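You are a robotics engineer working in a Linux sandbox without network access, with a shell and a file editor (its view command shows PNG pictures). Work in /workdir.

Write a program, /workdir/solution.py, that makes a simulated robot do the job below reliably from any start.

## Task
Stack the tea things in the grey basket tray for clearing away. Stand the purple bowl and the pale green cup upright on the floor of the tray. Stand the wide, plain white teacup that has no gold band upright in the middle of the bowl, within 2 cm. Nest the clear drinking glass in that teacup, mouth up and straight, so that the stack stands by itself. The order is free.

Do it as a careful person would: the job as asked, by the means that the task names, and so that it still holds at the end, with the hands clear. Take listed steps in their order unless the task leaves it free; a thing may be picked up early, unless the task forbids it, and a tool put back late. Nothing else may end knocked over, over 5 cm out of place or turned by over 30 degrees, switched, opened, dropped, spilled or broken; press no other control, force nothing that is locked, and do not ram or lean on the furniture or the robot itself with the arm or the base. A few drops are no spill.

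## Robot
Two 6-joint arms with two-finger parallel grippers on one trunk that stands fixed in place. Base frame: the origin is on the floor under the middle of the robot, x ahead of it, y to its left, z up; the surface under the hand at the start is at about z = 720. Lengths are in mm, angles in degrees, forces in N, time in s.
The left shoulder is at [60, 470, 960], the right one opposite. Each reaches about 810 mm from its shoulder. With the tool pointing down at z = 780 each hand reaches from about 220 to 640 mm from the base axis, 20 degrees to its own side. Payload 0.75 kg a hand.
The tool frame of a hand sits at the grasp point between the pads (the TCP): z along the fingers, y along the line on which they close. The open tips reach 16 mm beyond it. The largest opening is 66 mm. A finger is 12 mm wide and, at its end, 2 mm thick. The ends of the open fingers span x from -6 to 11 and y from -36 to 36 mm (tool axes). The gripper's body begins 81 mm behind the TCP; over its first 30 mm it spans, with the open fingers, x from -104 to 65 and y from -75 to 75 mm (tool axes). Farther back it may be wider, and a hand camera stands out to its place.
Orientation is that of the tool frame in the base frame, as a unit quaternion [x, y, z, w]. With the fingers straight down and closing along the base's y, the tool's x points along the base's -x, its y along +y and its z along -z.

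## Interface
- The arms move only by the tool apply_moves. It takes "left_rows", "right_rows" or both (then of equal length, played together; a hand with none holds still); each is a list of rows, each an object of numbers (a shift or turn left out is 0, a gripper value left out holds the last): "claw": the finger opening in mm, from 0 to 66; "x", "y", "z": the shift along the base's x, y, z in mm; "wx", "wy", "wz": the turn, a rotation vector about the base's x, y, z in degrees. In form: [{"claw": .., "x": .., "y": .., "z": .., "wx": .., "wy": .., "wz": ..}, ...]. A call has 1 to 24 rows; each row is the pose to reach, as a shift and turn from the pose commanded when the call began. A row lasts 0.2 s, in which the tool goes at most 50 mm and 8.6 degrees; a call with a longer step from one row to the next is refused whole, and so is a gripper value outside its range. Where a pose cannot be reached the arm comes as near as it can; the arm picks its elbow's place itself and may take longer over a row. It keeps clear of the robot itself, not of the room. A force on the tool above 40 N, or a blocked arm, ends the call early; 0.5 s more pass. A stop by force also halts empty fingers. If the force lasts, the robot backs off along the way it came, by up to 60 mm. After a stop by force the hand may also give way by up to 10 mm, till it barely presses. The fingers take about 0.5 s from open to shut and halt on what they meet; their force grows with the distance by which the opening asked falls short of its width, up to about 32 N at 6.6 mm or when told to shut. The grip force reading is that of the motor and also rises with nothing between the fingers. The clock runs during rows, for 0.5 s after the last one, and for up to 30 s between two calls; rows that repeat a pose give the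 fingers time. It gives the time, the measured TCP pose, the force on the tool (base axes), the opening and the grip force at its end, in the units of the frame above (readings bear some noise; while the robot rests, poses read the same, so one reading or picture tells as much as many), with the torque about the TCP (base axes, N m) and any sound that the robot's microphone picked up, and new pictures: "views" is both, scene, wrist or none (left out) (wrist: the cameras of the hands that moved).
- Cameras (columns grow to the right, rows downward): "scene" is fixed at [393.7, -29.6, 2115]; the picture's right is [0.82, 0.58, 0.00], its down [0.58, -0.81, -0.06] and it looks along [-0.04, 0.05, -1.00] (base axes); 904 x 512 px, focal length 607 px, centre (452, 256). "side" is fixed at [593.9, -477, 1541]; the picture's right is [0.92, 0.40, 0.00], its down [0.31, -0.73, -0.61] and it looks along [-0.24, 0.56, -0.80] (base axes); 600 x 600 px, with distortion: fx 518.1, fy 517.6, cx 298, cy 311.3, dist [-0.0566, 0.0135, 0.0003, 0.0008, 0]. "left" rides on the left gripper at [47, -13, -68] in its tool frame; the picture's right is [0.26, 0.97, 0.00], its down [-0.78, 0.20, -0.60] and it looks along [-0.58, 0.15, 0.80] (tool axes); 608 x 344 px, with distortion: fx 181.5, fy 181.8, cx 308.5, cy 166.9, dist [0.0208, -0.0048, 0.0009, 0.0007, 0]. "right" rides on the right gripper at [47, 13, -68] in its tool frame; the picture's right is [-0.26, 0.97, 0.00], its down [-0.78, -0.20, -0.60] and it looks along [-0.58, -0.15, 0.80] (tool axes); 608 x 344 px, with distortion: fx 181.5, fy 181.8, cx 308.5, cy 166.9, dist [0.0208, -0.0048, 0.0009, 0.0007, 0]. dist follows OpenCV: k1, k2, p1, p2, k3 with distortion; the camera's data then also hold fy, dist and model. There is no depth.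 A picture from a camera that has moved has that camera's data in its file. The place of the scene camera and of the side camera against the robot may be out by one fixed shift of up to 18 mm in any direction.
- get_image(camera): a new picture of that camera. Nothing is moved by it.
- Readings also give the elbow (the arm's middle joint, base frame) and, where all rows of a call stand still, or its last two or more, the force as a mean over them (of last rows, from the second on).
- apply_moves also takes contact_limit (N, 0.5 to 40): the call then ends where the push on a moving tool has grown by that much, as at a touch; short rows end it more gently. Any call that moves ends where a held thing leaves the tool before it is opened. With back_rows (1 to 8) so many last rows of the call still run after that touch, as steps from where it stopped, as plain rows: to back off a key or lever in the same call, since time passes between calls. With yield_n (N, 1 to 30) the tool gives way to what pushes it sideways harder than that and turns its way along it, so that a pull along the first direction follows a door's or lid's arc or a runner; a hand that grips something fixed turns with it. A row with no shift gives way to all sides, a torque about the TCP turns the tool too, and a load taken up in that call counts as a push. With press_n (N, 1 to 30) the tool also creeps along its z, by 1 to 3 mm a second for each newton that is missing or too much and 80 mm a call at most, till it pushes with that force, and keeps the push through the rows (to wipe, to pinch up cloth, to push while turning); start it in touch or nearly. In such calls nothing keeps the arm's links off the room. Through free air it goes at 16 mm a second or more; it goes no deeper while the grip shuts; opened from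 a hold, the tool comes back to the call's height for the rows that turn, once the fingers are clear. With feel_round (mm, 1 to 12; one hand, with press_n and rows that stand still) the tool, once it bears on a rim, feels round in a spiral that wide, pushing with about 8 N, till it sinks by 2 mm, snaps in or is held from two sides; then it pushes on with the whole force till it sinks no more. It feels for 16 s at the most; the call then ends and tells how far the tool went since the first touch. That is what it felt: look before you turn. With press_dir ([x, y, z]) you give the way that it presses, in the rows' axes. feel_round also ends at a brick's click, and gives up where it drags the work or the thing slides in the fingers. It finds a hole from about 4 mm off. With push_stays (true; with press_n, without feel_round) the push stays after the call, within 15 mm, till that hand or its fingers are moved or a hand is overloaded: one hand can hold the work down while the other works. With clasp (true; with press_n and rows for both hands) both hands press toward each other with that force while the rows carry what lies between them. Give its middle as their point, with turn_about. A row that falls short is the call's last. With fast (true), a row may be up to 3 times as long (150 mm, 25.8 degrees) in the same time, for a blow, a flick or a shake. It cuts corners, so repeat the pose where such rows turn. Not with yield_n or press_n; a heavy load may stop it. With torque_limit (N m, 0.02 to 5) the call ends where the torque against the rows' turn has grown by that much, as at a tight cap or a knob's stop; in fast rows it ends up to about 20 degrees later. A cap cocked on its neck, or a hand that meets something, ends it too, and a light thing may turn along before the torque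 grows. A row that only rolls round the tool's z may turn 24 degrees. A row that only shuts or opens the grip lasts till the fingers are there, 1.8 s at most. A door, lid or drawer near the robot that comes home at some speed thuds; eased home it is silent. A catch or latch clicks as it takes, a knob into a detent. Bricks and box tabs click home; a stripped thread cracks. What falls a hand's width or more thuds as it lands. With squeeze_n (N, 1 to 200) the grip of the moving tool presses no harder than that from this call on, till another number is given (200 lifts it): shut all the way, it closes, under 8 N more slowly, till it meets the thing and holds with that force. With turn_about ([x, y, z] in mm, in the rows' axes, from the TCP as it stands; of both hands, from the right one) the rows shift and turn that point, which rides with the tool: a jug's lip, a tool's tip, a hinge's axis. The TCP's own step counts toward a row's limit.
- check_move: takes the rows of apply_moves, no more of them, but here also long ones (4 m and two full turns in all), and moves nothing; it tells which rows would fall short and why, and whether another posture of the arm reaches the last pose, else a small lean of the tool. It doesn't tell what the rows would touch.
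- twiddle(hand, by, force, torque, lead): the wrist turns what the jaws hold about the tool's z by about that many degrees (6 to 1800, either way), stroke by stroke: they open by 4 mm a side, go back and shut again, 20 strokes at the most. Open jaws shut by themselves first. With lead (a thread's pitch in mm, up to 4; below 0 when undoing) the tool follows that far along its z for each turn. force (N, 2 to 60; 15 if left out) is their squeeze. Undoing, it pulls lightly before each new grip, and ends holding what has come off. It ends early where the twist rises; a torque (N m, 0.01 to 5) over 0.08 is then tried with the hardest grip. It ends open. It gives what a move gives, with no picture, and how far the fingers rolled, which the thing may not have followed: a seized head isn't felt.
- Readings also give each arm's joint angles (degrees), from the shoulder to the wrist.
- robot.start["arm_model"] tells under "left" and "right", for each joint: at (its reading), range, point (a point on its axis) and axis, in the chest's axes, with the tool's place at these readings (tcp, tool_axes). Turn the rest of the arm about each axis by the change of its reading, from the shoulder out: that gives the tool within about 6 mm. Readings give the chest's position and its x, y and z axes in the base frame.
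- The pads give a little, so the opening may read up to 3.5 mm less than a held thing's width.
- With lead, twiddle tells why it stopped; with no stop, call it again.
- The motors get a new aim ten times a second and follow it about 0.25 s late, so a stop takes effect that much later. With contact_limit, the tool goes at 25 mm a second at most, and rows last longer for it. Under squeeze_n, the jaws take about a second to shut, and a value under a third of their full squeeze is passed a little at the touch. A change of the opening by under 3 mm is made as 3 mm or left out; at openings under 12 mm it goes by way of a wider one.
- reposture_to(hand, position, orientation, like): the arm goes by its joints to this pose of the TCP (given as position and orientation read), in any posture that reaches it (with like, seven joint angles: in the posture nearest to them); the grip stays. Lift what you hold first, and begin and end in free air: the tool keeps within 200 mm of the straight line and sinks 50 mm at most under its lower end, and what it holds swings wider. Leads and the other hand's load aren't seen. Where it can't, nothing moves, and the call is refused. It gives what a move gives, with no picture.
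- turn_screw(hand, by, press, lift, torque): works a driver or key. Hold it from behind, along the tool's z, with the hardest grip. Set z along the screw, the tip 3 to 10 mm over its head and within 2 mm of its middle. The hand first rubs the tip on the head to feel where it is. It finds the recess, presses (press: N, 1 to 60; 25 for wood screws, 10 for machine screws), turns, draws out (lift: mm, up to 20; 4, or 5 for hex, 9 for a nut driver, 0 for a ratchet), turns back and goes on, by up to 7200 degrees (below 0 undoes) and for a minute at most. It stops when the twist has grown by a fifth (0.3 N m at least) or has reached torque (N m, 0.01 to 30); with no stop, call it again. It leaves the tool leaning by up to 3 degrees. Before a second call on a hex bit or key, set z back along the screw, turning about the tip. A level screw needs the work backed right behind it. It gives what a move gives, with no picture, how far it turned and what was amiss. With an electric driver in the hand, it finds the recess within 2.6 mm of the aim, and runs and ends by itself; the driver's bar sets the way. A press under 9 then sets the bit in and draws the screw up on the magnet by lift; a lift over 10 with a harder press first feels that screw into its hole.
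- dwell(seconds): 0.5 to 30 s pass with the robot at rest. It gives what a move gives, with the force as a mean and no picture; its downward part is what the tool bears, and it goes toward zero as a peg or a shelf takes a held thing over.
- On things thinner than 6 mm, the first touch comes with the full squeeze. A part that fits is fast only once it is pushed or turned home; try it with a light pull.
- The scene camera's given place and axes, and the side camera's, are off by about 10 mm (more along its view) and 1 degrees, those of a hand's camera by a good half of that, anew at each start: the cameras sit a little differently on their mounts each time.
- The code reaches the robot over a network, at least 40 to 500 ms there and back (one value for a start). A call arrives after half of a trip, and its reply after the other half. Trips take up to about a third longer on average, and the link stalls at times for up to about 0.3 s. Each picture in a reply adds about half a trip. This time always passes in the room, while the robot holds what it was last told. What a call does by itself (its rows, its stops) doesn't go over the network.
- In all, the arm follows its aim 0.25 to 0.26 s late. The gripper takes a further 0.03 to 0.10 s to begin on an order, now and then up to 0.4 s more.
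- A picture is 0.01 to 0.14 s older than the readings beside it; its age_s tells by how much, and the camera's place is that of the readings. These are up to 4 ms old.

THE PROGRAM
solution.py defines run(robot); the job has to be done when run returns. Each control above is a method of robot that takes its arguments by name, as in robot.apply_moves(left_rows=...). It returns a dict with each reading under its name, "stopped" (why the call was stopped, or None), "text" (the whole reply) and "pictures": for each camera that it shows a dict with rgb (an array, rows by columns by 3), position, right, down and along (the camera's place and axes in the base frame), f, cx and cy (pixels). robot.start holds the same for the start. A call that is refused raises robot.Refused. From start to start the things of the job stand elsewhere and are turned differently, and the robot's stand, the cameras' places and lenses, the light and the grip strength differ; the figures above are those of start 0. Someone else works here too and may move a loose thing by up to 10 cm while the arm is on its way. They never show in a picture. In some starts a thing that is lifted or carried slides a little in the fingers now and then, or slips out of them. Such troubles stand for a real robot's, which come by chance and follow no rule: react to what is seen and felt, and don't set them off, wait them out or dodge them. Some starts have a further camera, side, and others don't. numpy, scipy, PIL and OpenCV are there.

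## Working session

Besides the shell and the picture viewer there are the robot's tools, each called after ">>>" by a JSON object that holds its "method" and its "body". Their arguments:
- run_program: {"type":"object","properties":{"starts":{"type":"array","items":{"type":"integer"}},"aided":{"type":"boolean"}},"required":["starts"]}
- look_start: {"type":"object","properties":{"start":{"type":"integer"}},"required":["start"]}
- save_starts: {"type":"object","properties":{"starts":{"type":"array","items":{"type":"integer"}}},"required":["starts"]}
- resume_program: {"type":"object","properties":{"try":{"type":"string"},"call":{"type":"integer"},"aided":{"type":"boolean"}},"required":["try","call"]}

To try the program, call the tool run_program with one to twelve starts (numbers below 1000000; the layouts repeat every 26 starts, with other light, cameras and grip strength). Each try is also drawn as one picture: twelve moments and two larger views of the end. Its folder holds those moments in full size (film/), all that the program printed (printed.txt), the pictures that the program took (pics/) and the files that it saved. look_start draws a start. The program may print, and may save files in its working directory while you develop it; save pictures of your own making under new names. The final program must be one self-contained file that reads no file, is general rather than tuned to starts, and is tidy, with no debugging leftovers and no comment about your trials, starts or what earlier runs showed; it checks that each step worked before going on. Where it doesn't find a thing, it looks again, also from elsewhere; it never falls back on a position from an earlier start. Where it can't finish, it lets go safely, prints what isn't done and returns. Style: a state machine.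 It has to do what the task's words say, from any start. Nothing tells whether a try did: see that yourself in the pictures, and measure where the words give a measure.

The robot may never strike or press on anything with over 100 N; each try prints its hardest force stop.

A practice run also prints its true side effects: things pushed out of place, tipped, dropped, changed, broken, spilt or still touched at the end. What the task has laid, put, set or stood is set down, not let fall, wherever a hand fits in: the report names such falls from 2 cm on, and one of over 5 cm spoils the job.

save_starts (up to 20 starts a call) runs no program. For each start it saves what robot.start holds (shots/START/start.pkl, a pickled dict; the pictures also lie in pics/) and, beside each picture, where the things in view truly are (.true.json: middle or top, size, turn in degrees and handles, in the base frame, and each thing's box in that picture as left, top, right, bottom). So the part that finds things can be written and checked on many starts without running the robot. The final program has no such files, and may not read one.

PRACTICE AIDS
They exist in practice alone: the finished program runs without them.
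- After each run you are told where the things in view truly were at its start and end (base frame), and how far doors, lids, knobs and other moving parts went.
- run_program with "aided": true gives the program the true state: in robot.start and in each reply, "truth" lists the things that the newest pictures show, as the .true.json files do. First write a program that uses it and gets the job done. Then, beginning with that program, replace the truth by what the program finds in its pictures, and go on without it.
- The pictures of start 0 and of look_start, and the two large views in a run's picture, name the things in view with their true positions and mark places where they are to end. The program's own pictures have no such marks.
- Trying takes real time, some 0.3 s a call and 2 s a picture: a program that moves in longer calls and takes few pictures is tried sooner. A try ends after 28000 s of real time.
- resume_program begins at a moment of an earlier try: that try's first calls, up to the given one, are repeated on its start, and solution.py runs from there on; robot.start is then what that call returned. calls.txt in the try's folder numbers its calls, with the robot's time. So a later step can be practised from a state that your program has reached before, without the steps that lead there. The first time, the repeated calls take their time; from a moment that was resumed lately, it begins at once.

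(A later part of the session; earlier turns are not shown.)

View /workdir/v/a.png

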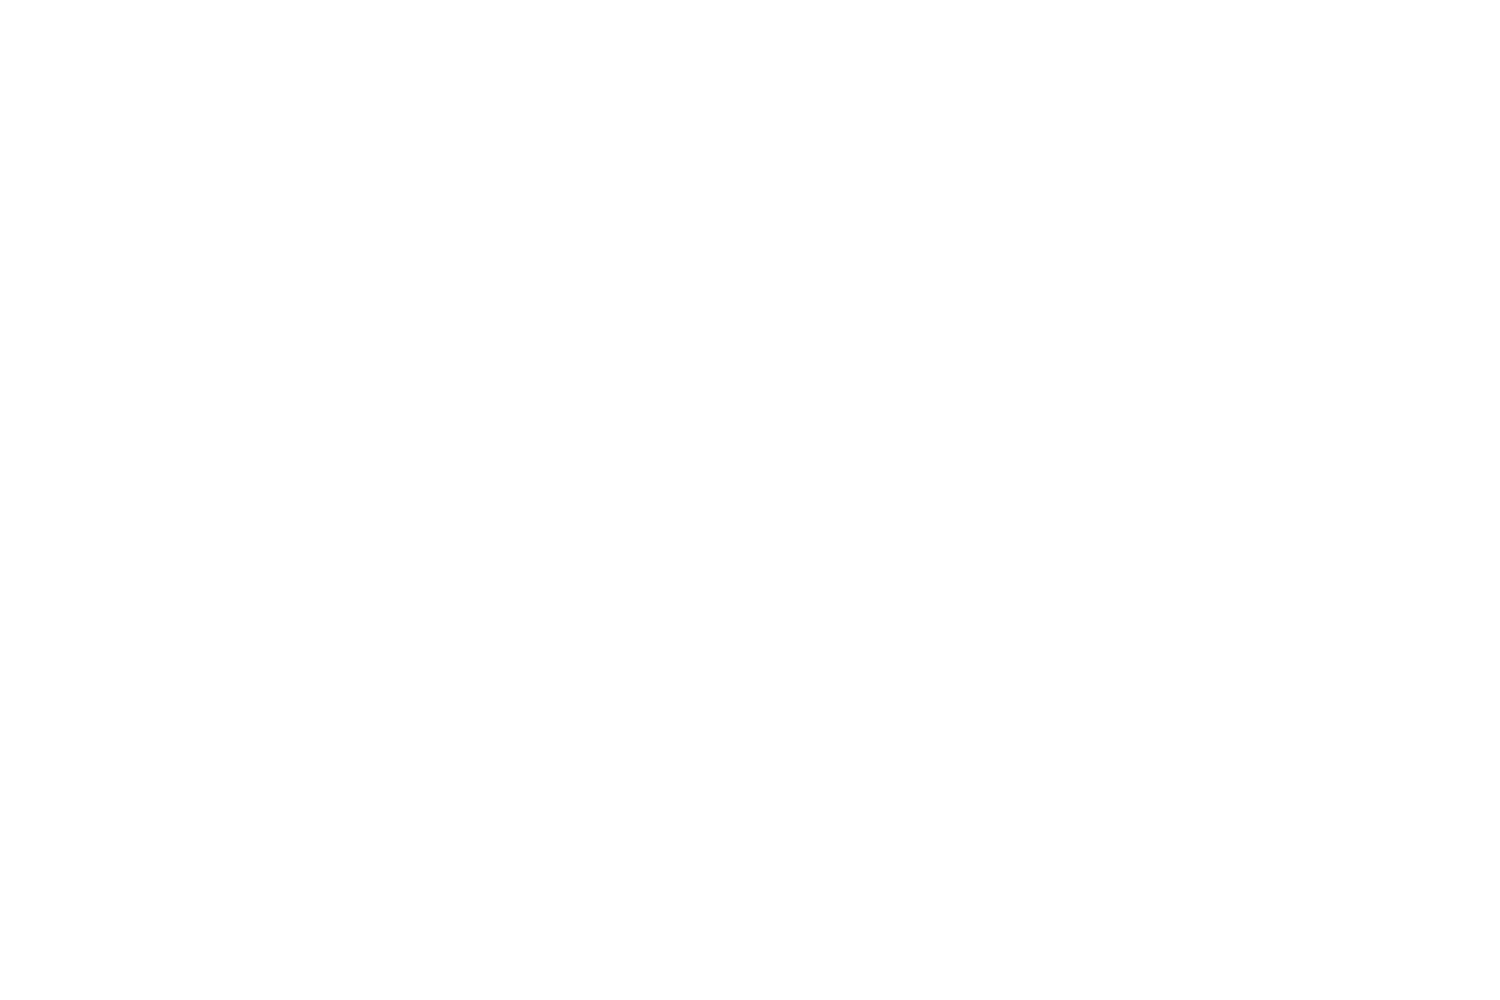

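```bash
cd /workdir && ls && wc -l src/*.py *.py && cat src/p1_geometry.py src/p2_shapes.py
```

```text
ba.py
devtools.py
e1.py
e2.py
exp_head.py
fitdev.py
geo.py
kin.py
lib.py
mk.py
mont.py
pics
runs
shots
solution.py
src
start0
t1.py
t2.py
t3.py
t4.py
t5.py
t6.py
v
views.pkl
views2.pkl
   122 src/p1_geometry.py
    45 src/p2_shapes.py
   256 src/p3_vision.py
    94 src/p4_arm.py
    56 src/p5_world.py
    70 ba.py
    23 devtools.py
    43 e1.py
    13 e2.py
    26 exp_head.py
   127 fitdev.py
    51 geo.py
    13 kin.py
   573 lib.py
     5 mk.py
    11 mont.py
   609 solution.py
    17 t1.py
    27 t2.py
    11 t3.py
    23 t4.py
    21 t5.py
    33 t6.py
  2269 total
import cv2
import numpy as np
from scipy.ndimage import map_coordinates, maximum_filter
from scipy.spatial.transform import Rotation

RAD = np.pi / 180
UP = np.array([0.0, 0.0, 1.0])
TABLE_Z = 720.0
HANDS = ("left", "right")


# ---------------------------------------------------------------- geometry

def turn(vector):
    """Rotation matrix of a rotation vector in degrees."""
    return cv2.Rodrigues(np.asarray(vector, float) * RAD)[0]


def turn_of(matrix):
    return Rotation.from_matrix(matrix).as_rotvec(degrees=True)


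def unit(v):
    return v / (np.linalg.norm(v, axis=-1, keepdims=True) + 1e-12)


def heading(degrees):
    return np.array([np.cos(degrees * RAD), np.sin(degrees * RAD), 0.0])


def wrap(degrees):
    return (degrees + 180.0) % 360.0 - 180.0


class Pose:
    """A rigid placement: p is its origin, the columns of R are its axes."""

    def __init__(self, p, R=None):
        self.p = np.array(p, float)
        self.R = np.eye(3) if R is None else np.array(R, float)

    @classmethod
    def of(cls, numbers):
        """From x, y, z, lean about x, lean about y and yaw."""
        return cls(numbers[:3], turn([numbers[3], numbers[4], 0]) @ turn(UP * numbers[5]))

    def numbers(self):
        lean = self.lean()
        level = turn(-lean) @ self.R
        return np.r_[self.p, lean[:2], np.arctan2(level[1, 0], level[0, 0]) / RAD]

    def lean(self):
        """The rotation vector that takes the vertical to this pose's z."""
        return unit(np.cross(UP, self.R[:, 2])) * np.arccos(np.clip(self.R[2, 2], -1, 1)) / RAD

    def __matmul__(self, other):
        return Pose(self.p + self.R @ other.p, self.R @ other.R)

    def inverse(self):
        return Pose(-self.R.T @ self.p, self.R.T)

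    def out(self, points):
        return points @ self.R.T + self.p

    def into(self, points):
        return (points - self.p) @ self.R

    def shifted(self, shift):
        return Pose(self.p + shift, self.R)

    def at_height(self, z):
        return Pose([self.p[0], self.p[1], z], self.R)


class Chain:
    """The kinematics of one arm, from the robot's own arm model."""

    def __init__(self, model, chest):
        self.used = [i for i, axis in enumerate(model["axis"]) if np.linalg.norm(axis) > 0.5]
        self.at = np.array(model["at"])[self.used]
        self.range = np.array(model["range"])[self.used]
        self.points = chest.out(np.array(model["point"])[self.used])
        self.axes = unit(np.array(model["axis"])[self.used]) @ chest.R.T
        self.tool = chest @ Pose(model["tcp"], squared(np.array(model["tool_axes"]).T))

    def forward(self, joints):
        """The tool's pose, and its shift and turn for each degree of each joint."""
        R, t, points, axes = np.eye(3), np.zeros(3), [], []
        for point, axis, angle in zip(self.points, self.axes, joints - self.at):
            points.append(R @ point + t)
            axes.append(R @ axis)
            step = turn(axis * angle)
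            t, R = t + R @ (point - step @ point), R @ step
        tool = Pose(t, R) @ self.tool
        return tool, np.hstack([np.cross(axes, tool.p - points) * RAD, axes]).T

    def inverse(self, pose):
        """The joints that reach a pose with the elbow up, or None."""
        joints = self.at.copy()
        for free in (5, 6):
            for _ in range(25):
                tool, jacobian = self.forward(joints)
                error = turn_of(pose.R @ tool.R.T)
                if free == 5:
                    error = np.cross(tool.R[:, 2], pose.R[:, 2]) / RAD
                    jacobian[3:] -= np.outer(tool.R[:, 2], tool.R[:, 2] @ jacobian[3:])
                error = np.r_[pose.p - tool.p, error]
                if np.abs(error).max() < (1.0 if free == 5 else 0.02):
                    break
                step = np.linalg.lstsq(jacobian[:, :free], error, rcond=1e-4)[0]
                joints[:free] += step * min(1.0, 30 / np.abs(step).max())
            else:
                return None
            if free == 5:
                joints[5] += turn_of(pose.R @ tool.R.T) @ self.forward(joints)[1][3:, 5]
        return wrap(joints)


def squared(matrix):
    """The rotation nearest to a matrix of rounded axes."""
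    u, _, vt = np.linalg.svd(matrix)
    return u @ vt


# ------------------------------------------------------------------ shapes

class Shape:
    """An open vessel: rings of (radius, height) from the rim down, round a point or a rectangle."""

    STEPS = 72

    def __init__(self, label, rings, floor, core=(0, 0), handle=0, channel="light", flange=False):
        self.label, self.floor, self.handle = label, floor, handle
        self.channel, self.flange = channel, flange
        self.rings, self.core = np.array(rings, float), np.array(core, float)
        self.radius, self.height = self.rings[0]
        self.points = np.vstack([self.ring(*ring) for ring in self.rings])

    def ring(self, radius, height, steps=STEPS):
        angles = (np.arange(steps) + 0.5) * 2 * np.pi / steps
        spokes = np.c_[np.cos(angles), np.sin(angles)]
        return np.c_[spokes * radius + np.sign(spokes) * self.core, np.full(steps, height)]

    def spread(self, points):
        """How far points in the shape's own frame lie from its axis or core."""
        return np.linalg.norm(np.maximum(np.abs(points[..., :2]) - self.core, 0), axis=-1)

    def radius_at(self, height):
        return np.interp(height, self.rings[::-1, 1], self.rings[::-1, 0])


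SHAPES = {
    "tray": Shape("grey tray", [(39, 67.5), (23, 3)], floor=3, core=(97, 137.3)),
    "bowl": Shape("purple bowl", [(88, 78), (62.8, 0)], floor=4, channel="purple", flange=True),
    "teacup": Shape("white teacup", [(44, 61), (41.6, 40), (38.8, 25), (30.4, 12), (22.6, 0)],
                    floor=7, handle=69),
    "cup": Shape("pale green cup", [(33.7, 69.5), (31.6, 8), (24.6, 0)], floor=5, handle=62),
    "glass": Shape("drinking glass", [(35.5, 107.5), (24, 0)], floor=10, channel="clear"),
}

# Convex parts of one finger: x, distance outward from its pad, z.
FINGER = [
    np.array([(8, 0, 16), (8, 2, 16), (-2, 0, 16), (-2, 2, 16),
              (20, 4, -38), (20, 20, -38), (-20, 4, -38), (-20, 12, -38)], float),
    np.array([(20, 4, -36), (20, 24, -36), (27, 6, -48), (27, 27, -48), (22, 7, -62), (22, 27, -62),
              (-20, 4, -38), (-30, 7, -62), (-30, 27, -62)], float),
]
```

```bash
cd /workdir && cat src/p3_vision.py
```

```text
# ------------------------------------------------------------------ vision

class Belief:
    """One Gaussian over named blocks of unknowns: mounts, joint offsets and the things' poses."""

    def __init__(self):
        self.mean, self.cov, self.slot = np.zeros(0), np.zeros((0, 0)), {}

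    def __getitem__(self, name):
        return self.mean[self.slot[name]]

    def set(self, name, mean, sigma):
        if name not in self.slot:
            self.slot[name] = slice(len(self.mean), len(self.mean) + len(sigma))
            self.mean = np.pad(self.mean, (0, len(sigma)))
            self.cov = np.pad(self.cov, (0, len(sigma)))
        slot = self.slot[name]
        self.mean[slot] = mean
        self.cov[slot, :] = self.cov[:, slot] = 0
        self.loosen(name, sigma)

    def loosen(self, name, sigma):
        slot = self.slot[name]
        self.cov[slot, slot] += np.diag(np.square(sigma)) if np.ndim(sigma) == 1 else sigma


class View:
    """One picture and the camera that took it."""

    def __init__(self, name, picture):
        self.name = name
        self.rgb = picture["rgb"].astype(np.float32)
        self.size = np.array(self.rgb.shape[1::-1])
        self.focal = np.array([picture["f"], picture.get("fy", picture["f"])])
        self.centre = np.array([picture["cx"], picture["cy"]])
        self.dist = np.array(picture.get("dist", np.zeros(5)), float)
        axes = np.array([picture["right"], picture["down"], picture["along"]], float).T
        self.given = self.pose = Pose(picture["position"], squared(axes))
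        self.hidden = np.zeros(self.rgb.shape[:2], np.uint8)
        smooth = cv2.GaussianBlur(self.rgb, (0, 0), 0.7)
        light, purple = smooth.mean(2), smooth[..., 2] - smooth[..., 1]
        self.channels = {"light": smooth[..., 1], "purple": purple + 0.15 * light, "dark": -light,
                         "clear": 60 * np.log(light + 20)}

    def place(self, belief):
        """Put the camera where the belief has it; gives its shift and turn for each unknown."""
        error = belief[self.name]
        self.pose = Pose(self.given.p + error[:3], turn(error[3:]) @ self.given.R)
        jacobian = np.zeros((6, len(belief.mean)))
        jacobian[:, belief.slot[self.name]] = np.eye(6)
        return jacobian

    def project(self, points):
        local = self.pose.into(points)
        flat = local[..., :2] / np.maximum(local[..., 2:], 1e-3)
        x, y = flat[..., 0], flat[..., 1]
        k1, k2, p1, p2, _ = self.dist
        r2 = np.minimum(x * x + y * y, 5.0)
        gain = 1 + k1 * r2 + k2 * r2 * r2
        bent = np.stack([x * gain + 2 * p1 * x * y + p2 * (r2 + 2 * x * x),
                         y * gain + 2 * p2 * x * y + p1 * (r2 + 2 * y * y)], -1)
        return np.clip(bent * self.focal + self.centre, -9000, 9000)

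    def shows(self, pixels):
        inside = ((pixels > 3) & (pixels < self.size - 4)).all(-1)
        index = np.where(inside[..., None], pixels + 0.5, 0).astype(int)
        return inside & (self.hidden[index[..., 1], index[..., 0]] == 0)

    def sample(self, image, pixels):
        return map_coordinates(image, [pixels[..., 1], pixels[..., 0]], order=1, mode="nearest")


class HandView(View):
    """A picture from a hand's camera, whose place follows from the arm's joints."""

    def __init__(self, arm, picture):
        super().__init__(arm.name, picture)
        self.arm, self.joints, self.opening = arm, arm.joints(), arm.opening()
        self.mount = arm.chain.forward(self.joints)[0].inverse() @ self.given

    def place(self, belief):
        self.tool, moves = self.arm.true_pose(self.joints)
        error = belief[self.name + " mount"]
        self.pose = self.tool @ Pose(self.mount.p + error[:3], turn(error[3:]) @ self.mount.R)
        lever = np.eye(6)
        lever[:3, 3:] = np.cross(np.eye(3), self.pose.p - self.tool.p).T * RAD
        jacobian = np.zeros((6, len(belief.mean)))
        jacobian[:, belief.slot[self.name + " joints"]] = lever @ moves
        jacobian[:, belief.slot[self.name + " play"]] = lever
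        jacobian[:, belief.slot[self.name + " mount"]] = np.kron(np.eye(2), self.tool.R)
        return jacobian

    def finger_points(self, points, side):
        return self.tool.out((points + [0, self.opening / 2, 0]) * [1, side, 1])

    def hide_fingers(self, margin):
        self.hidden[:] = 0
        for side in (-1, 1):
            for part in FINGER:
                edges = between(part[:, None], part[None], 8).reshape(-1, 3)
                pixels = self.project(self.finger_points(edges, side)).astype(np.int32)
                cv2.fillConvexPoly(self.hidden, cv2.convexHull(pixels), 1)
        self.hidden = cv2.dilate(self.hidden, np.ones((2 * margin + 1,) * 2, np.uint8))


def between(a, b, count):
    share = np.linspace(0, 1, count).reshape((-1,) + (1,) * np.ndim(a))
    return a + share * (b - a)


class Edges:
    """Points on a model's outline as one camera should see them, with their outward normals."""

    SPACING = 4.0

    def __init__(self, view, starts, ends, keep=None):
        counts = np.maximum(1, np.linalg.norm(ends - starts, axis=1).astype(int))
        segment = np.repeat(np.arange(len(counts)), counts)
        share = np.concatenate([(np.arange(n) + 0.5) / n for n in counts])
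        along = (ends - starts)[segment]
        points = starts[segment] + along * share[:, None]
        pixels = view.project(points)
        strides = np.minimum(np.linalg.norm(np.diff(pixels, axis=0), axis=1), self.SPACING)
        chosen = np.r_[True, np.diff(np.r_[0, np.cumsum(strides)] // self.SPACING) > 0]
        chosen &= view.shows(pixels)
        if keep is not None:
            chosen[chosen] = keep(points[chosen])
        self.points, self.pixels = points[chosen], pixels[chosen]
        tangents = unit(view.project(self.points + 0.2 * unit(along[chosen])) - self.pixels)
        self.normals = np.c_[-tangents[:, 1], tangents[:, 0]]
        self.slopes = np.stack([view.project(self.points + 0.1 * step) - self.pixels
                                for step in np.eye(3)], -1) * 10

    def flow(self, centre):
        """Each point's way in the picture for a shift of the model and a turn about a centre."""
        turning = np.cross((self.points - centre)[:, None], self.slopes) * RAD
        return np.concatenate([self.slopes, turning], -1)

    def find(self, view, channel, reach):
        """For each point the best falling edge along its normal: offset in pixels and strength."""
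        steps = np.arange(-reach - 1.5, reach + 1.6, 0.5)
        values = view.sample(view.channels[channel],
                             self.pixels[:, None] + self.normals[:, None] * steps[:, None])
        fall, steps = (values[:, :-4] - values[:, 4:]) / 2, steps[2:-2]
        before, here, after = fall[:, :-2], fall[:, 1:-1], fall[:, 2:]
        peaks = np.where((here >= before) & (here > after), here, 0)
        best = np.argmax(peaks * np.exp(-0.6 * (steps[1:-1] / reach) ** 2), 1)
        rows = np.arange(len(best))
        before, here, after = before[rows, best], here[rows, best], after[rows, best]
        finer = 0.25 * (after - before) / np.maximum(2 * here - before - after, 1e-3)
        return steps[1:-1][best] + np.clip(finer, -0.5, 0.5), peaks[rows, best]


def blocked(eye, points, shape, pose, margin=2.5):
    """Which of the points the wall of another vessel hides from the eye."""
    eye, points = pose.into(eye), pose.into(points)
    low = np.clip(points[:, 2], 0, None)
    heights = between(np.full(len(points), shape.height + margin), low, 6)
    rays = eye + (points - eye) * ((heights - eye[2]) / (points[:, 2] - eye[2]))[..., None]
    gaps = shape.spread(rays) - shape.radius_at(heights)
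    return (low < shape.height + margin) & (gaps.min(0) < margin) & (gaps.max(0) > -margin)


def outline(view, shape, pose, others=()):
    """The silhouette of a vessel, without what other vessels hide and without its handle."""
    points = pose.out(shape.points)
    depth = np.maximum(view.pose.p[2] - points[:, 2:], 1.0)
    plan = 1000 * (points[:, :2] - view.pose.p[:2]) / depth
    first = cv2.convexHull(plan.astype(np.float32), returnPoints=False)[:, 0]
    second = np.roll(first, -1)
    if shape.flange:
        on_one_ring = first // shape.STEPS == second // shape.STEPS
        first, second = first[on_one_ring], second[on_one_ring]

    def keep(candidates):
        seen = np.ones(len(candidates), bool)
        for other in others:
            seen &= ~blocked(view.pose.p, candidates, *other)
        if shape.handle and len(candidates):
            grip = view.project(pose.out(handle_points(shape)))
            gaps = np.linalg.norm(view.project(candidates)[:, None] - grip, axis=-1).min(1)
            seen &= gaps > 6 * view.focal[0] / np.linalg.norm(pose.p - view.pose.p)
        return seen

    return Edges(view, points[first], points[second], keep)


def handle_points(shape):
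    angles = np.linspace(-100, 100, 14) * RAD
    reach = shape.handle - shape.radius - 3
    return np.c_[shape.radius + reach * np.cos(angles), 0 * angles,
                 shape.height - 24 + 18 * np.sin(angles)]


class Sighting:
    """What one fit made of one model: its points in view, and the share that lie on an edge."""

    def __init__(self, offsets, strengths, tolerance):
        self.count = len(offsets)
        self.hits = (np.abs(offsets) < tolerance) & (strengths > 3)
        self.support = self.hits.mean() if self.count else 0.0


def fit(belief, view, models, noise=1.5):
    """Move the belief till the models lie on the picture's edges.

    models() gives, for the belief as it stands, a dict of (edges, channel, flow), flow being each
    point's way in the picture for each unknown. Returns a Sighting for each and the new covariance.
    """
    prior, information = belief.mean.copy(), np.linalg.inv(belief.cov)
    search(belief, view, models, prior, information)
    for reach in (7, 5, 3, 2, 2):
        normal, pull = information.copy(), information @ (prior - belief.mean)
        for edges, channel, flow in models().values():
            offsets, strengths = edges.find(view, channel, reach)
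            rows = np.einsum("nk,nkj->nj", edges.normals, flow)
            weights = np.clip(strengths / 6 - 0.3, 0, 1) / (1 + (offsets / (0.3 * reach)) ** 2) / noise ** 2
            normal += rows.T @ (rows * weights[:, None])
            pull += rows.T @ (weights * offsets)
        belief.mean += np.linalg.solve(normal, pull)
    sightings = {name: Sighting(*edges.find(view, channel, 3), 1.3)
                 for name, (edges, channel, _) in models().items()}
    return sightings, np.linalg.inv(normal)


def search(belief, view, models, prior, information):
    """Draw guesses from the belief, ever closer round the best one, to land near the right edges."""
    random = np.random.default_rng(0)
    root = np.linalg.cholesky(belief.cov)
    scale = 1.2
    while True:
        parts = [(edges, channel, flow @ root) for edges, channel, flow in models().values() if len(flow)]
        if not parts:
            return
        doubt = scale * max(np.median(np.linalg.norm(flow, axis=(1, 2))) for _, _, flow in parts)
        if doubt < 2.5:
            return
        draws = scale * random.standard_normal((1500, len(prior)))
        draws[0] = 0
        blur = float(np.clip(doubt / 5, 1.2, 5))
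        flows = np.vstack([flow[::3].reshape(-1, len(prior)) for _, _, flow in parts])
        _, sizes, ways = np.linalg.svd(flows, full_matrices=False)
        ways = ways[sizes > 1e-2 * sizes[0]]
        draws = draws @ ways.T @ ways
        off = belief.mean - prior + draws @ root.T
        score = -0.5 * np.einsum("ki,ki->k", off @ information, off)
        for edges, channel, flow in parts:
            smooth = cv2.GaussianBlur(view.channels[channel], (0, 0), blur)
            pixels = edges.pixels[::3] + np.einsum("nij,kj->kni", flow[::3], draws, optimize=True)
            step = edges.normals[::3] * blur
            fall = view.sample(smooth, pixels - step) - view.sample(smooth, pixels + step)
            score += np.clip(fall / 25, -0.3, 1).sum(1)
        belief.mean += root @ draws[np.argmax(score)]
        scale *= 0.55
```

```bash
cd /workdir && cat src/p4_arm.py src/p5_world.py devtools.py mk.py e1.py e2.py
```

```text
# -------------------------------------------------------------------- arms

class Arm:
    """One arm. Its poses are true ones: the readings corrected by what the pictures have shown."""

    def __init__(self, world, name):
        self.world, self.belief, self.name = world, world.belief, name
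        start = world.reply
        chest = Pose(start["chest position"], squared(np.array(start["chest axes"]).T))
        self.chain = Chain(start["arm_model"][name], chest)
        self.belief.set(name + " joints", 0, [1.2, 0.8, 1, 3, 2.5, 3])
        self.belief.set(name + " mount", 0, [5, 5, 4, 0.5, 0.5, 0.3])
        self.forget_play()

    def forget_play(self):
        self.belief.set(self.name + " play", 0, [1, 1, 1, 0.2, 0.2, 0.2])

    def joints(self):
        return np.array(self.world.reply[self.name + "_joint angles"])[self.chain.used]

    def opening(self):
        return self.world.reply[self.name + "_grip_width"]

    def force(self):
        return np.array(self.world.reply[self.name + "_wrist_force"])

    def true_pose(self, joints):
        tool, moves = self.chain.forward(joints + self.belief[self.name + " joints"])
        play = self.belief[self.name + " play"]
        return Pose(tool.p + play[:3], turn(play[3:]) @ tool.R), moves

    def pose(self):
        return self.true_pose(self.joints())[0]

    def joints_for(self, pose):
        """The readings at which the tool is truly at the pose, or None."""
        play = self.belief[self.name + " play"]
        joints = self.chain.inverse(Pose(pose.p - play[:3], turn(-play[3:]) @ pose.R))
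        return None if joints is None else joints - self.belief[self.name + " joints"]

    def rows_to(self, pose, speed):
        """Rows of a straight, eased move; the hand spins the way that its last joint allows."""
        now, goal = self.joints(), self.joints_for(pose)
        if goal is None:
            raise Trouble("a pose is out of the %s arm's reach" % self.name)
        here, moves = self.chain.forward(now)
        there = self.chain.forward(goal)[0]
        change = Pose(there.p - here.p, there.R @ here.R.T).numbers()
        spin = (goal - now)[[0, 5]] @ moves[5, [0, 5]]
        change[5] = spin + wrap(change[5] - spin)
        count = max(np.linalg.norm(change[:3]) / speed, np.linalg.norm(change[3:]) / min(6, speed / 3))
        count = int(np.ceil(1.3 * count)) + 1
        share = np.arange(1, count + 1) / count
        share -= 0.25 * np.sin(2 * np.pi * share) / (2 * np.pi)
        return [Pose.of(change * part) for part in share]

    def play(self, steps, claw=None, **options):
        """Run steps (shifts and turns from the present command), in as many calls as it takes."""
        done = Pose(np.zeros(3))
        for first in range(0, len(steps), 20):
            rows = []
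            for step in steps[first:first + 20]:
                values = np.r_[step.p - done.p, turn_of(step.R @ done.R.T)]
                rows.append(dict(zip(("x", "y", "z", "wx", "wy", "wz"), map(float, values))))
                if claw is not None:
                    rows[-1]["claw"] = float(claw)
            done = step
            self.world.reply = self.world.robot.apply_moves(**{self.name + "_rows": rows}, **options)
            if self.world.reply["stopped"]:
                return self.world.reply["stopped"]
        return None

    def move(self, pose, speed=35, claw=None, **options):
        steps = self.rows_to(pose, speed)
        return self.play(steps + steps[-1:], claw, **options)

    def settle(self, pose, speed=35, claw=None, within=1.5, tries=3):
        """Move, then take up what the soft joints have left undone."""
        for _ in range(tries):
            stopped = self.move(pose, speed, claw)
            now = self.pose()
            if stopped or (np.linalg.norm(now.p - pose.p) < within
                           and np.linalg.norm(turn_of(now.R @ pose.R.T)) < within):
                break
        return stopped

    def grip(self, claw, **options):
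        return self.play([Pose(np.zeros(3))] * 3, claw, **options)


class Trouble(Exception):
    """A step has not worked."""


# ------------------------------------------------------------------- world

STANDING = np.array([0.3, 0.3, 0.3, 0.1, 0.1, 0.3])


class World:
    """Where the cameras, the hands and the things are, kept up to date from pictures."""

    def __init__(self, robot):
        self.robot, self.reply, self.belief = robot, robot.start, Belief()
        self.fixed = [name for name in ("scene", "side") if name in robot.start["pictures"]]
        for name in self.fixed:
            self.belief.set(name, 0, [10, 10, 14, 0.8, 0.8, 0.8])
        for name in SHAPES:
            self.belief.set(name, 0, STANDING)
        self.arms = {name: Arm(self, name) for name in HANDS}
        self.known = set()

    def pose(self, name):
        return Pose.of(self.belief[name])

    def put(self, name, pose, sigma):
        self.belief.set(name, pose.numbers(), np.maximum(STANDING, sigma))
        self.known.add(name)

    def view(self, camera):
        picture = self.robot.get_image(camera=camera)["pictures"][camera]
        if camera in self.arms:
            self.arms[camera].forget_play()
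            view = HandView(self.arms[camera], picture)
            view.place(self.belief)
            view.hide_fingers(5)
        else:
            view = View(camera, picture)
            view.place(self.belief)
        return view

    def models(self, view, names, camera_free=True):
        def build():
            camera, parts = view.place(self.belief), {}
            for name in names:
                shape, pose = SHAPES[name], self.pose(name)
                others = [(SHAPES[other], self.pose(other)) for other in self.known - {name}]
                edges = outline(view, shape, pose, others)
                flow = -edges.flow(view.pose.p) @ camera * camera_free
                flow[..., self.belief.slot[name]] = edges.flow(pose.p) * [1, 1, 1, 1, 1, shape.core.any()]
                parts[name] = edges, shape.channel, flow
            return parts
        return build

    def refine(self, view, names, camera_free=True):
        sightings, self.belief.cov = fit(self.belief, view, self.models(view, names, camera_free))
        view.place(self.belief)
        return sightings

# ---- dev
import pickle, time
np.set_printoptions(precision=1, suppress=True, linewidth=200)
class Rec:
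    def __init__(s, robot):
        s.r=robot; s.start=robot.start; s.Refused=robot.Refused; s.log=[('start',{},robot.start)]; s.truth={}; s.note(robot.start)
    def note(s,r):
        for o in r.get('truth') or []:
            k={'purple plastic bowl':'bowl','teacup':'teacup','gold-banded cup':'cup','drinking glass':'glass','grey basket tray':'tray'}.get(o['name'])
            if k and 'centre' in o and not (k=='cup' and o['centre'][0]>680): s.truth[k]=o
    def __getattr__(s,name):
        f=getattr(s.r,name)
        def call(**kw):
            r=f(**kw); s.log.append((name,kw,r)); s.note(r); return r
        return call
    def tpose(s,k):
        o=s.truth[k]; off={'teacup':12.5,'cup':14.5}.get(k,0)
        return Pose(np.r_[o['centre'][:2],o['foot_top_z'][0]]-off*heading(o['yaw']),turn(UP*o['yaw']))
    def tstr(s,k):
        o=s.truth[k]; return '%s c%s tilt %s z%s yaw %s'%(k,o['centre'],o['tilt'],o['foot_top_z'],o['yaw'])
    def mark(s,tag,**kw): s.log.append(('mark',kw,tag))
    def save(s): pickle.dump(s.log,open('log.pkl','wb'))
import sys,glob
src=''.join(open(f).read() for f in sorted(glob.glob('/workdir/src/p*.py')))
extra=''.join(open(f).read() for f in sys.argv[1:])
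open('/workdir/lib.py','w').write(src)
open('/workdir/solution.py','w').write(src+extra)
DOWN=np.diag([-1.,1,-1])
def pinch(pose,shape,az,flip,r,depth,lean):
    o=heading(az); R=turn(np.cross(UP,o)*lean)@turn(UP*(az-90*flip))@DOWN
    return Pose(pose.p+o*r+UP*(shape.height-depth),R)
def run(robot):
    robot=Rec(robot); w=World(robot)
    try: body(robot,w)
    finally: robot.save()
def body(robot,w):
    for k in SHAPES: w.put(k,robot.tpose(k),0)
    def look(a,tag,names=('tray','bowl','teacup','cup')):
        robot.mark(tag); v=w.view(a.name); s=w.refine(v,names)
        robot.mark('belief',mean=w.belief.mean.copy(),slot=w.belief.slot)
        return {k:(x.count,round(float(x.support),2)) for k,x in s.items()}
    0 and print(robot.check_move(left_rows=[dict(zip('xyz',map(float,np.array([250,450,900])-robot.start['left_position'])))])['text'][:600])
    for h,sg in (('right',-1),('left',1)): w.arms[h].move(Pose([270,sg*450,1040],DOWN))
    for h,sg in (('right',-1),('left',1)):
        a=w.arms[h]; t=w.pose('tray').p
        for dx,dy,z,yaw,pitch,c in ((-10,60,960,0,0,66),(-50,50,900,sg*45,25,45),(-60,40,880,sg*70,30,25),(-60,40,880,sg*70,30,8)):
            a.move(Pose([t[0]+dx,t[1]+sg*dy,z],turn(UP*yaw)@turn([0,pitch,0])@DOWN),claw=c)
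            print(h,look(a,'cal'),w.belief[h+' joints'],w.belief[h+' mount'])
        for k,az,flip,r,depth,lean,claw in ({'left':[('bowl',-30,-1,82,12,15,40),('teacup',90,1,41,5,5,30)],'right':[('glass',-110,-1,34,8,5,30),('cup',0,-1,31,5,0,28)]}[h]):
            names=[n for n in ('tray','bowl','teacup','cup')]
            g=pinch(w.pose(k),SHAPES[k],az,flip,r,depth,lean)
            a.move(a.pose().at_height(920)); a.move(g.at_height(920),claw=claw); print(k,look(a,'over '+k))
            for o in SHAPES:
                if np.linalg.norm(robot.tpose(o).p-w.pose(o).p)>4: print('MOVED',o); w.put(o,robot.tpose(o),0)
            g=pinch(w.pose(k),SHAPES[k],az,flip,r,depth,lean)
            a.settle(g.shifted(-g.R[:,2]*45)); print(k,look(a,'hover '+k))
            if np.linalg.norm(robot.tpose(k).p-w.pose(k).p)>4:
                print('MOVED',k); w.put(k,robot.tpose(k),0); g=pinch(w.pose(k),SHAPES[k],az,flip,r,depth,lean); a.settle(g.shifted(-g.R[:,2]*45))
            a.settle(g,speed=15,tries=2); print(' at',a.pose().p-g.p,look(a,'at '+k),a.pose().p-g.p,robot.tstr(k))
            a.grip(0); names=[n for n in names if n!=k]; look(a,'shut '+k,names)
            print(' shut',a.opening(),w.reply[h+'_grasp_force'],a.force(),robot.tstr(k))
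            st=a.move(g.shifted(UP*30),speed=10); look(a,'lift '+k,names); print(' lift',st,a.opening(),a.pose().p-g.p,a.force(),robot.tstr(k))
            st=a.move(g.shifted(UP*100),speed=20); look(a,'high '+k,names); print(' high',st,a.opening(),a.pose().p-g.p,a.force(),robot.tstr(k))
            robot.get_image(camera='scene')
            for dz in (30,10,5,0,-4,-8):
                st=a.move(g.shifted(UP*dz),speed=15); print(' down',dz,st,a.pose().p-g.p,a.force())
            look(a,'down '+k,names); print(robot.tstr(k))
            a.grip(claw); a.move(g.shifted(-g.R[:,2]*60),speed=15); look(a,'left '+k,names); print(' released',robot.tstr(k))
            w.put(k,robot.tpose(k),0)
        a.move(a.pose().at_height(950)); a.move(Pose([270,sg*450,1040],DOWN))
DOWN=np.diag([-1.,1,-1])
def run(robot):
    robot=Rec(robot); w=World(robot); out=[]
    for h,p in (('left',[400,80,900]),('right',[330,-230,900])):
        a=w.arms[h]; a.move(Pose(p,DOWN)); a.grip(66)
        def rd(): return a.chain.inverse(Pose(w.reply[h+'_position'],Rotation.from_quat(w.reply[h+'_orientation']).as_matrix()))
        q0=rd(); c=np.zeros(6); D=[]
        for d in [.4]*10+[-.4]*16+[.4]*10+[0]*2+[-3,0,0,3,0,0]:
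            A=a.chain.forward(q0+c)[0]; c=c+d; B=a.chain.forward(q0+c)[0]
            s=Pose(B.p-A.p,B.R@A.R.T); a.play([s,s]); D.append(np.r_[c[0],rd()-q0])
        out.append(np.array(D))
        a.move(Pose([270,450 if h=='left' else -450,1040],DOWN))
    pickle.dump(out,open('hys.pkl','wb'))
```

View /workdir/start0/pics/000_scene.png

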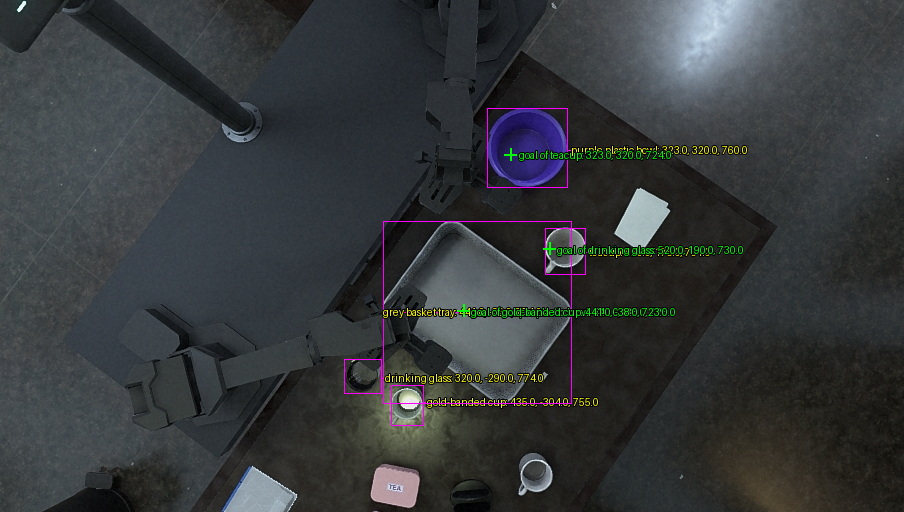

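View /workdir/start0/pics/000_side.png

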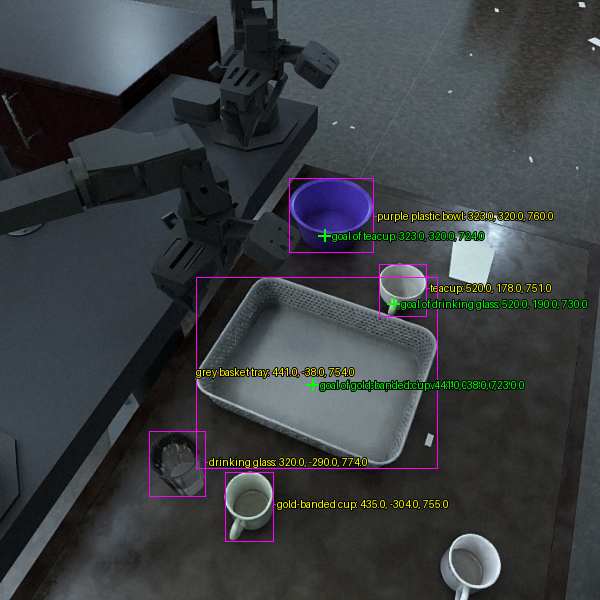

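```bash
cd /workdir && cat geo.py mont.py && ls runs runs/005_start1 runs/003_start0 v | head -100; python3 -c "
import pickle
s=pickle.load(open('shots/0/start.pkl','rb'))
print(s['arm_model'])
"; cat shots/0/pics/000_scene.true.json 2>/dev/null | head -80; ls shots/0 shots/0/pics
```

```text
import numpy as np, cv2
from scipy.spatial.transform import Rotation as Rot
class Cam:
    def __init__(s,p):
        s.p=np.array(p['position'],float); R=np.array([p['right'],p['down'],p['along']],float).T
        u,_,vt=np.linalg.svd(R); s.R=u@vt
        s.fx=p['f']; s.fy=p.get('fy',p['f']); s.cx=p['cx']; s.cy=p['cy']
        s.d=np.array(p.get('dist',[0]*5),float); s.rgb=p.get('rgb')
    def pc(s,q):
        z=np.maximum(q[...,2],1e-3); x=q[...,0]/z; y=q[...,1]/z; r2=np.minimum(x*x+y*y,5); k1,k2,p1,p2,k3=s.d
        g=1+k1*r2+k2*r2*r2
        return np.stack([s.fx*(x*g+2*p1*x*y+p2*(r2+2*x*x))+s.cx, s.fy*(y*g+p1*(r2+2*y*y)+2*p2*x*y)+s.cy],-1)
    def proj(s,P): return s.pc((np.asarray(P,float)-s.p)@s.R)
def circ(c,r,z,n=90):
    a=np.linspace(0,2*np.pi,n,endpoint=False)
    return np.c_[c[0]+r*np.cos(a),c[1]+r*np.sin(a),np.full(n,z)]
def rrect(c,yaw,a,b,r,z,n=160):
    P=[]
    for k,(sx,sy) in enumerate([(1,1),(-1,1),(-1,-1),(1,-1)]):
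        for t in np.linspace(0,np.pi/2,8): P.append([sx*(a-r)+r*np.cos(t+k*np.pi/2),sy*(b-r)+r*np.sin(t+k*np.pi/2)])
    P=np.array(P+P[:1]); s=np.r_[0,np.cumsum(np.linalg.norm(np.diff(P,axis=0),axis=1))]
    t=np.linspace(0,s[-1],n,endpoint=False); Q=np.c_[np.interp(t,s,P[:,0]),np.interp(t,s,P[:,1])]
    y=np.radians(yaw); Q=Q@np.array([[np.cos(y),np.sin(y)],[-np.sin(y),np.cos(y)]])
    return np.c_[Q+np.array(c[:2]),np.full(n,z)]
def truth_curves(tr):
    out={}
    for o in tr:
        n=o['name']
        if 'centre' not in o: continue
        c=np.array(o['centre'][:2]); y=np.radians(o.get('yaw',0)); u=np.array([np.cos(y),np.sin(y)])
        if n=='purple plastic bowl': out['bowl']=circ(c,87,o['foot_top_z'][1])
        if n=='teacup': out['teacup']=circ(c-12.5*u,43,o['foot_top_z'][1])
        if n=='gold-banded cup': out['cup']=circ(c-14.5*u,33,o['foot_top_z'][1])
        if n=='drinking glass': out['glass']=circ(c,35.5,o['foot_top_z'][1])
        if n=='grey basket tray': out['tray']=rrect(c,o['yaw'],135.5,176,35,789)
    return out
def draw(cam,curves,scale=1,gamma=1):
    im=cv2.cvtColor(cam.rgb,cv2.COLOR_RGB2BGR)
    if gamma!=1: im=((im/255.)**gamma*255).astype(np.uint8)
    if scale!=1: im=cv2.resize(im,None,fx=scale,fy=scale,interpolation=cv2.INTER_CUBIC)
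    for P in curves:
        for u,v in cam.proj(P):
            if abs(u)<5000 and abs(v)<5000: cv2.circle(im,(int((u+.5)*scale),int((v+.5)*scale)),1,(0,0,255),-1)
    return im
import json,pickle,os
def load_shot(s):
    d=pickle.load(open(f'/workdir/shots/{s}/start.pkl','rb')); tr=[];names=set()
    for c in d['pictures']:
        for o in json.load(open(f'/workdir/shots/{s}/pics/000_{c}.true.json'))['things']:
            if 'centre' in o and o['name'] not in names: names.add(o['name']); tr.append(o)
    return d,tr
import sys, cv2, numpy as np
def mont(files, out, cols, scale=1.0, labels=None):
    ims=[cv2.imread(f) if isinstance(f,str) else f for f in files]
    ims=[cv2.resize(i,None,fx=scale,fy=scale,interpolation=cv2.INTER_AREA if scale<1 else cv2.INTER_CUBIC) if scale!=1 else i.copy() for i in ims]
    h=max(i.shape[0] for i in ims); w=max(i.shape[1] for i in ims)
    rows=(len(ims)+cols-1)//cols
    M=np.zeros((rows*h,cols*w,3),np.uint8)
    for k,i in enumerate(ims):
        if labels: cv2.putText(i,str(labels[k]),(4,16),0,0.5,(0,255,255),1)
        M[k//cols*h:k//cols*h+i.shape[0],k%cols*w:k%cols*w+i.shape[1]]=i
    cv2.imwrite(out,M)
runs:
002_start1
003_start0
003_start3
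003_start4
003_start5
003_start7
004_start1
005_start1
006_start1
006_start2

runs/003_start0:
calls.txt
film
film.png
log.pkl
pics
printed.txt
solution.py

runs/005_start1:
calls.txt
film
film.png
log.pkl
pics
printed.txt
solution.py

v:
a.png
b.png
{'left': {'at': [59.65, 8.62, 0.0, 74.35, 0.14, 97.75, 59.51], 'range': [[-175.0, 175.0], [-104.0, 70.0], [0.0, 0.0], [2.0, 178.0], [-175.0, 175.0], [-105.0, 126.0], [-175.0, 175.0]], 'point': [[60.0, 470.0, -48.1], [60.0, 470.0, 0.0], [60.0, 470.0, 0.0], [112.5, 380.4, 287.7], [212.8, 209.1, 312.2], [262.9, 123.5, 324.4], [262.0, 124.5, 219.7]], 'axis': [[0.0, 0.0, -1.0], [0.8629, 0.5053, 0.0], [0.0, 0.0, 0.0], [0.8629, 0.5053, 0.0], [-0.5015, 0.8565, -0.1224], [0.8631, 0.505, -0.0025], [0.0085, -0.0096, 0.9999]], 'slides': [False, False, False, False, False, False, False], 'tcp': [261.3, 125.4, 124.7], 'tool_axes': [[-1.0, 0.002, 0.0077], [0.002, 1.0, 0.0095], [-0.0077, 0.0095, -0.9999]]}, 'right': {'at': [51.35, 13.96, 0.0, 77.26, -0.04, 89.44, 51.29], 'range': [[-175.0, 175.0], [-104.0, 70.0], [0.0, 0.0], [2.0, 178.0], [-175.0, 175.0], [-105.0, 126.0], [-175.0, 175.0]], 'point': [[60.0, -470.0, -48.0], [60.0, -470.0, 0.0], [60.0, -470.0, 0.0], [141.3, -368.3, 276.8], [266.2, -212.2, 272.5], [328.6, -134.1, 270.4], [327.9, -135.1, 165.6]], 'axis': [[0.0, 0.0, 1.0], [-0.781, 0.6245, 0.0], [0.0, 0.0, 0.0], [-0.781, 0.6245, 0.0], [0.6244, 0.7808, -0.0214], [-0.781, 0.6245, -0.0008], [-0.0066, -0.0095, -0.9999]], 'slides': [False, False, False, False, False, False, False], 'tcp': [327.4, -136.0, 70.6], 'tool_axes': [[-1.0, -0.0002, 0.0058], [-0.0003, 1.0, -0.0095], [-0.0058, -0.0095, -0.9999]]}}
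{"time_s": 0.0, "things": [{"name": "purple plastic bowl", "centre": [323.0, 320.0, 760.0], "size": [176.0, 172.0, 81.0], "yaw": -24.0, "tilt": 0, "foot_top_z": [720.0, 801.0], "box": [487, 108, 567, 187]}, {"name": "grey basket tray", "top": [441.0, -38.0, 723.0], "size": [225.0, 306.0], "yaw": -91.0}, {"name": "gold-banded cup", "centre": [435.0, -304.0, 755.0], "size": [95.0, 66.0, 70.0], "yaw": -90.0, "tilt": 0, "foot_top_z": [720.0, 790.0], "handles": [[435.0, -344.0, 763.0]], "box": [391, 385, 423, 425]}, {"name": "teacup", "centre": [520.0, 178.0, 751.0], "size": [112.0, 86.0, 62.0], "yaw": -90.0, "tilt": 0, "foot_top_z": [720.0, 782.0], "handles": [[520.0, 125.0, 760.0]], "box": [545, 228, 585, 274]}, {"name": "purple tub", "top": [323.0, 320.0, 724.0], "size": [93.0, 93.0], "yaw": -24.0}, {"name": "drinking glass", "centre": [320.0, -290.0, 774.0], "size": [72.0, 70.0, 108.0], "yaw": -90.0, "tilt": 0, "foot_top_z": [720.0, 828.0], "box": [344, 359, 381, 393]}, {"name": "teacup", "top": [520.0, 190.0, 727.0], "size": [35.0, 35.0], "yaw": -90.0}, {"name": "grey basket tray", "centre": [441.0, -38.0, 754.0], "size": [271.0, 352.0, 69.0], "yaw": -91.0, "tilt": 0, "foot_top_z": [720.0, 789.0], "handles": [[267.0, -36.0, 780.0], [615.0, -40.0, 780.0]], "box": [383, 221, 571, 403]}]}shots/0:
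pics
start.pkl

shots/0/pics:
000_left.json
000_left.png
000_left.true.json
000_right.json
000_right.png
000_right.true.json
000_scene.json
000_scene.png
000_scene.true.json
000_side.json
000_side.png
000_side.true.json
```

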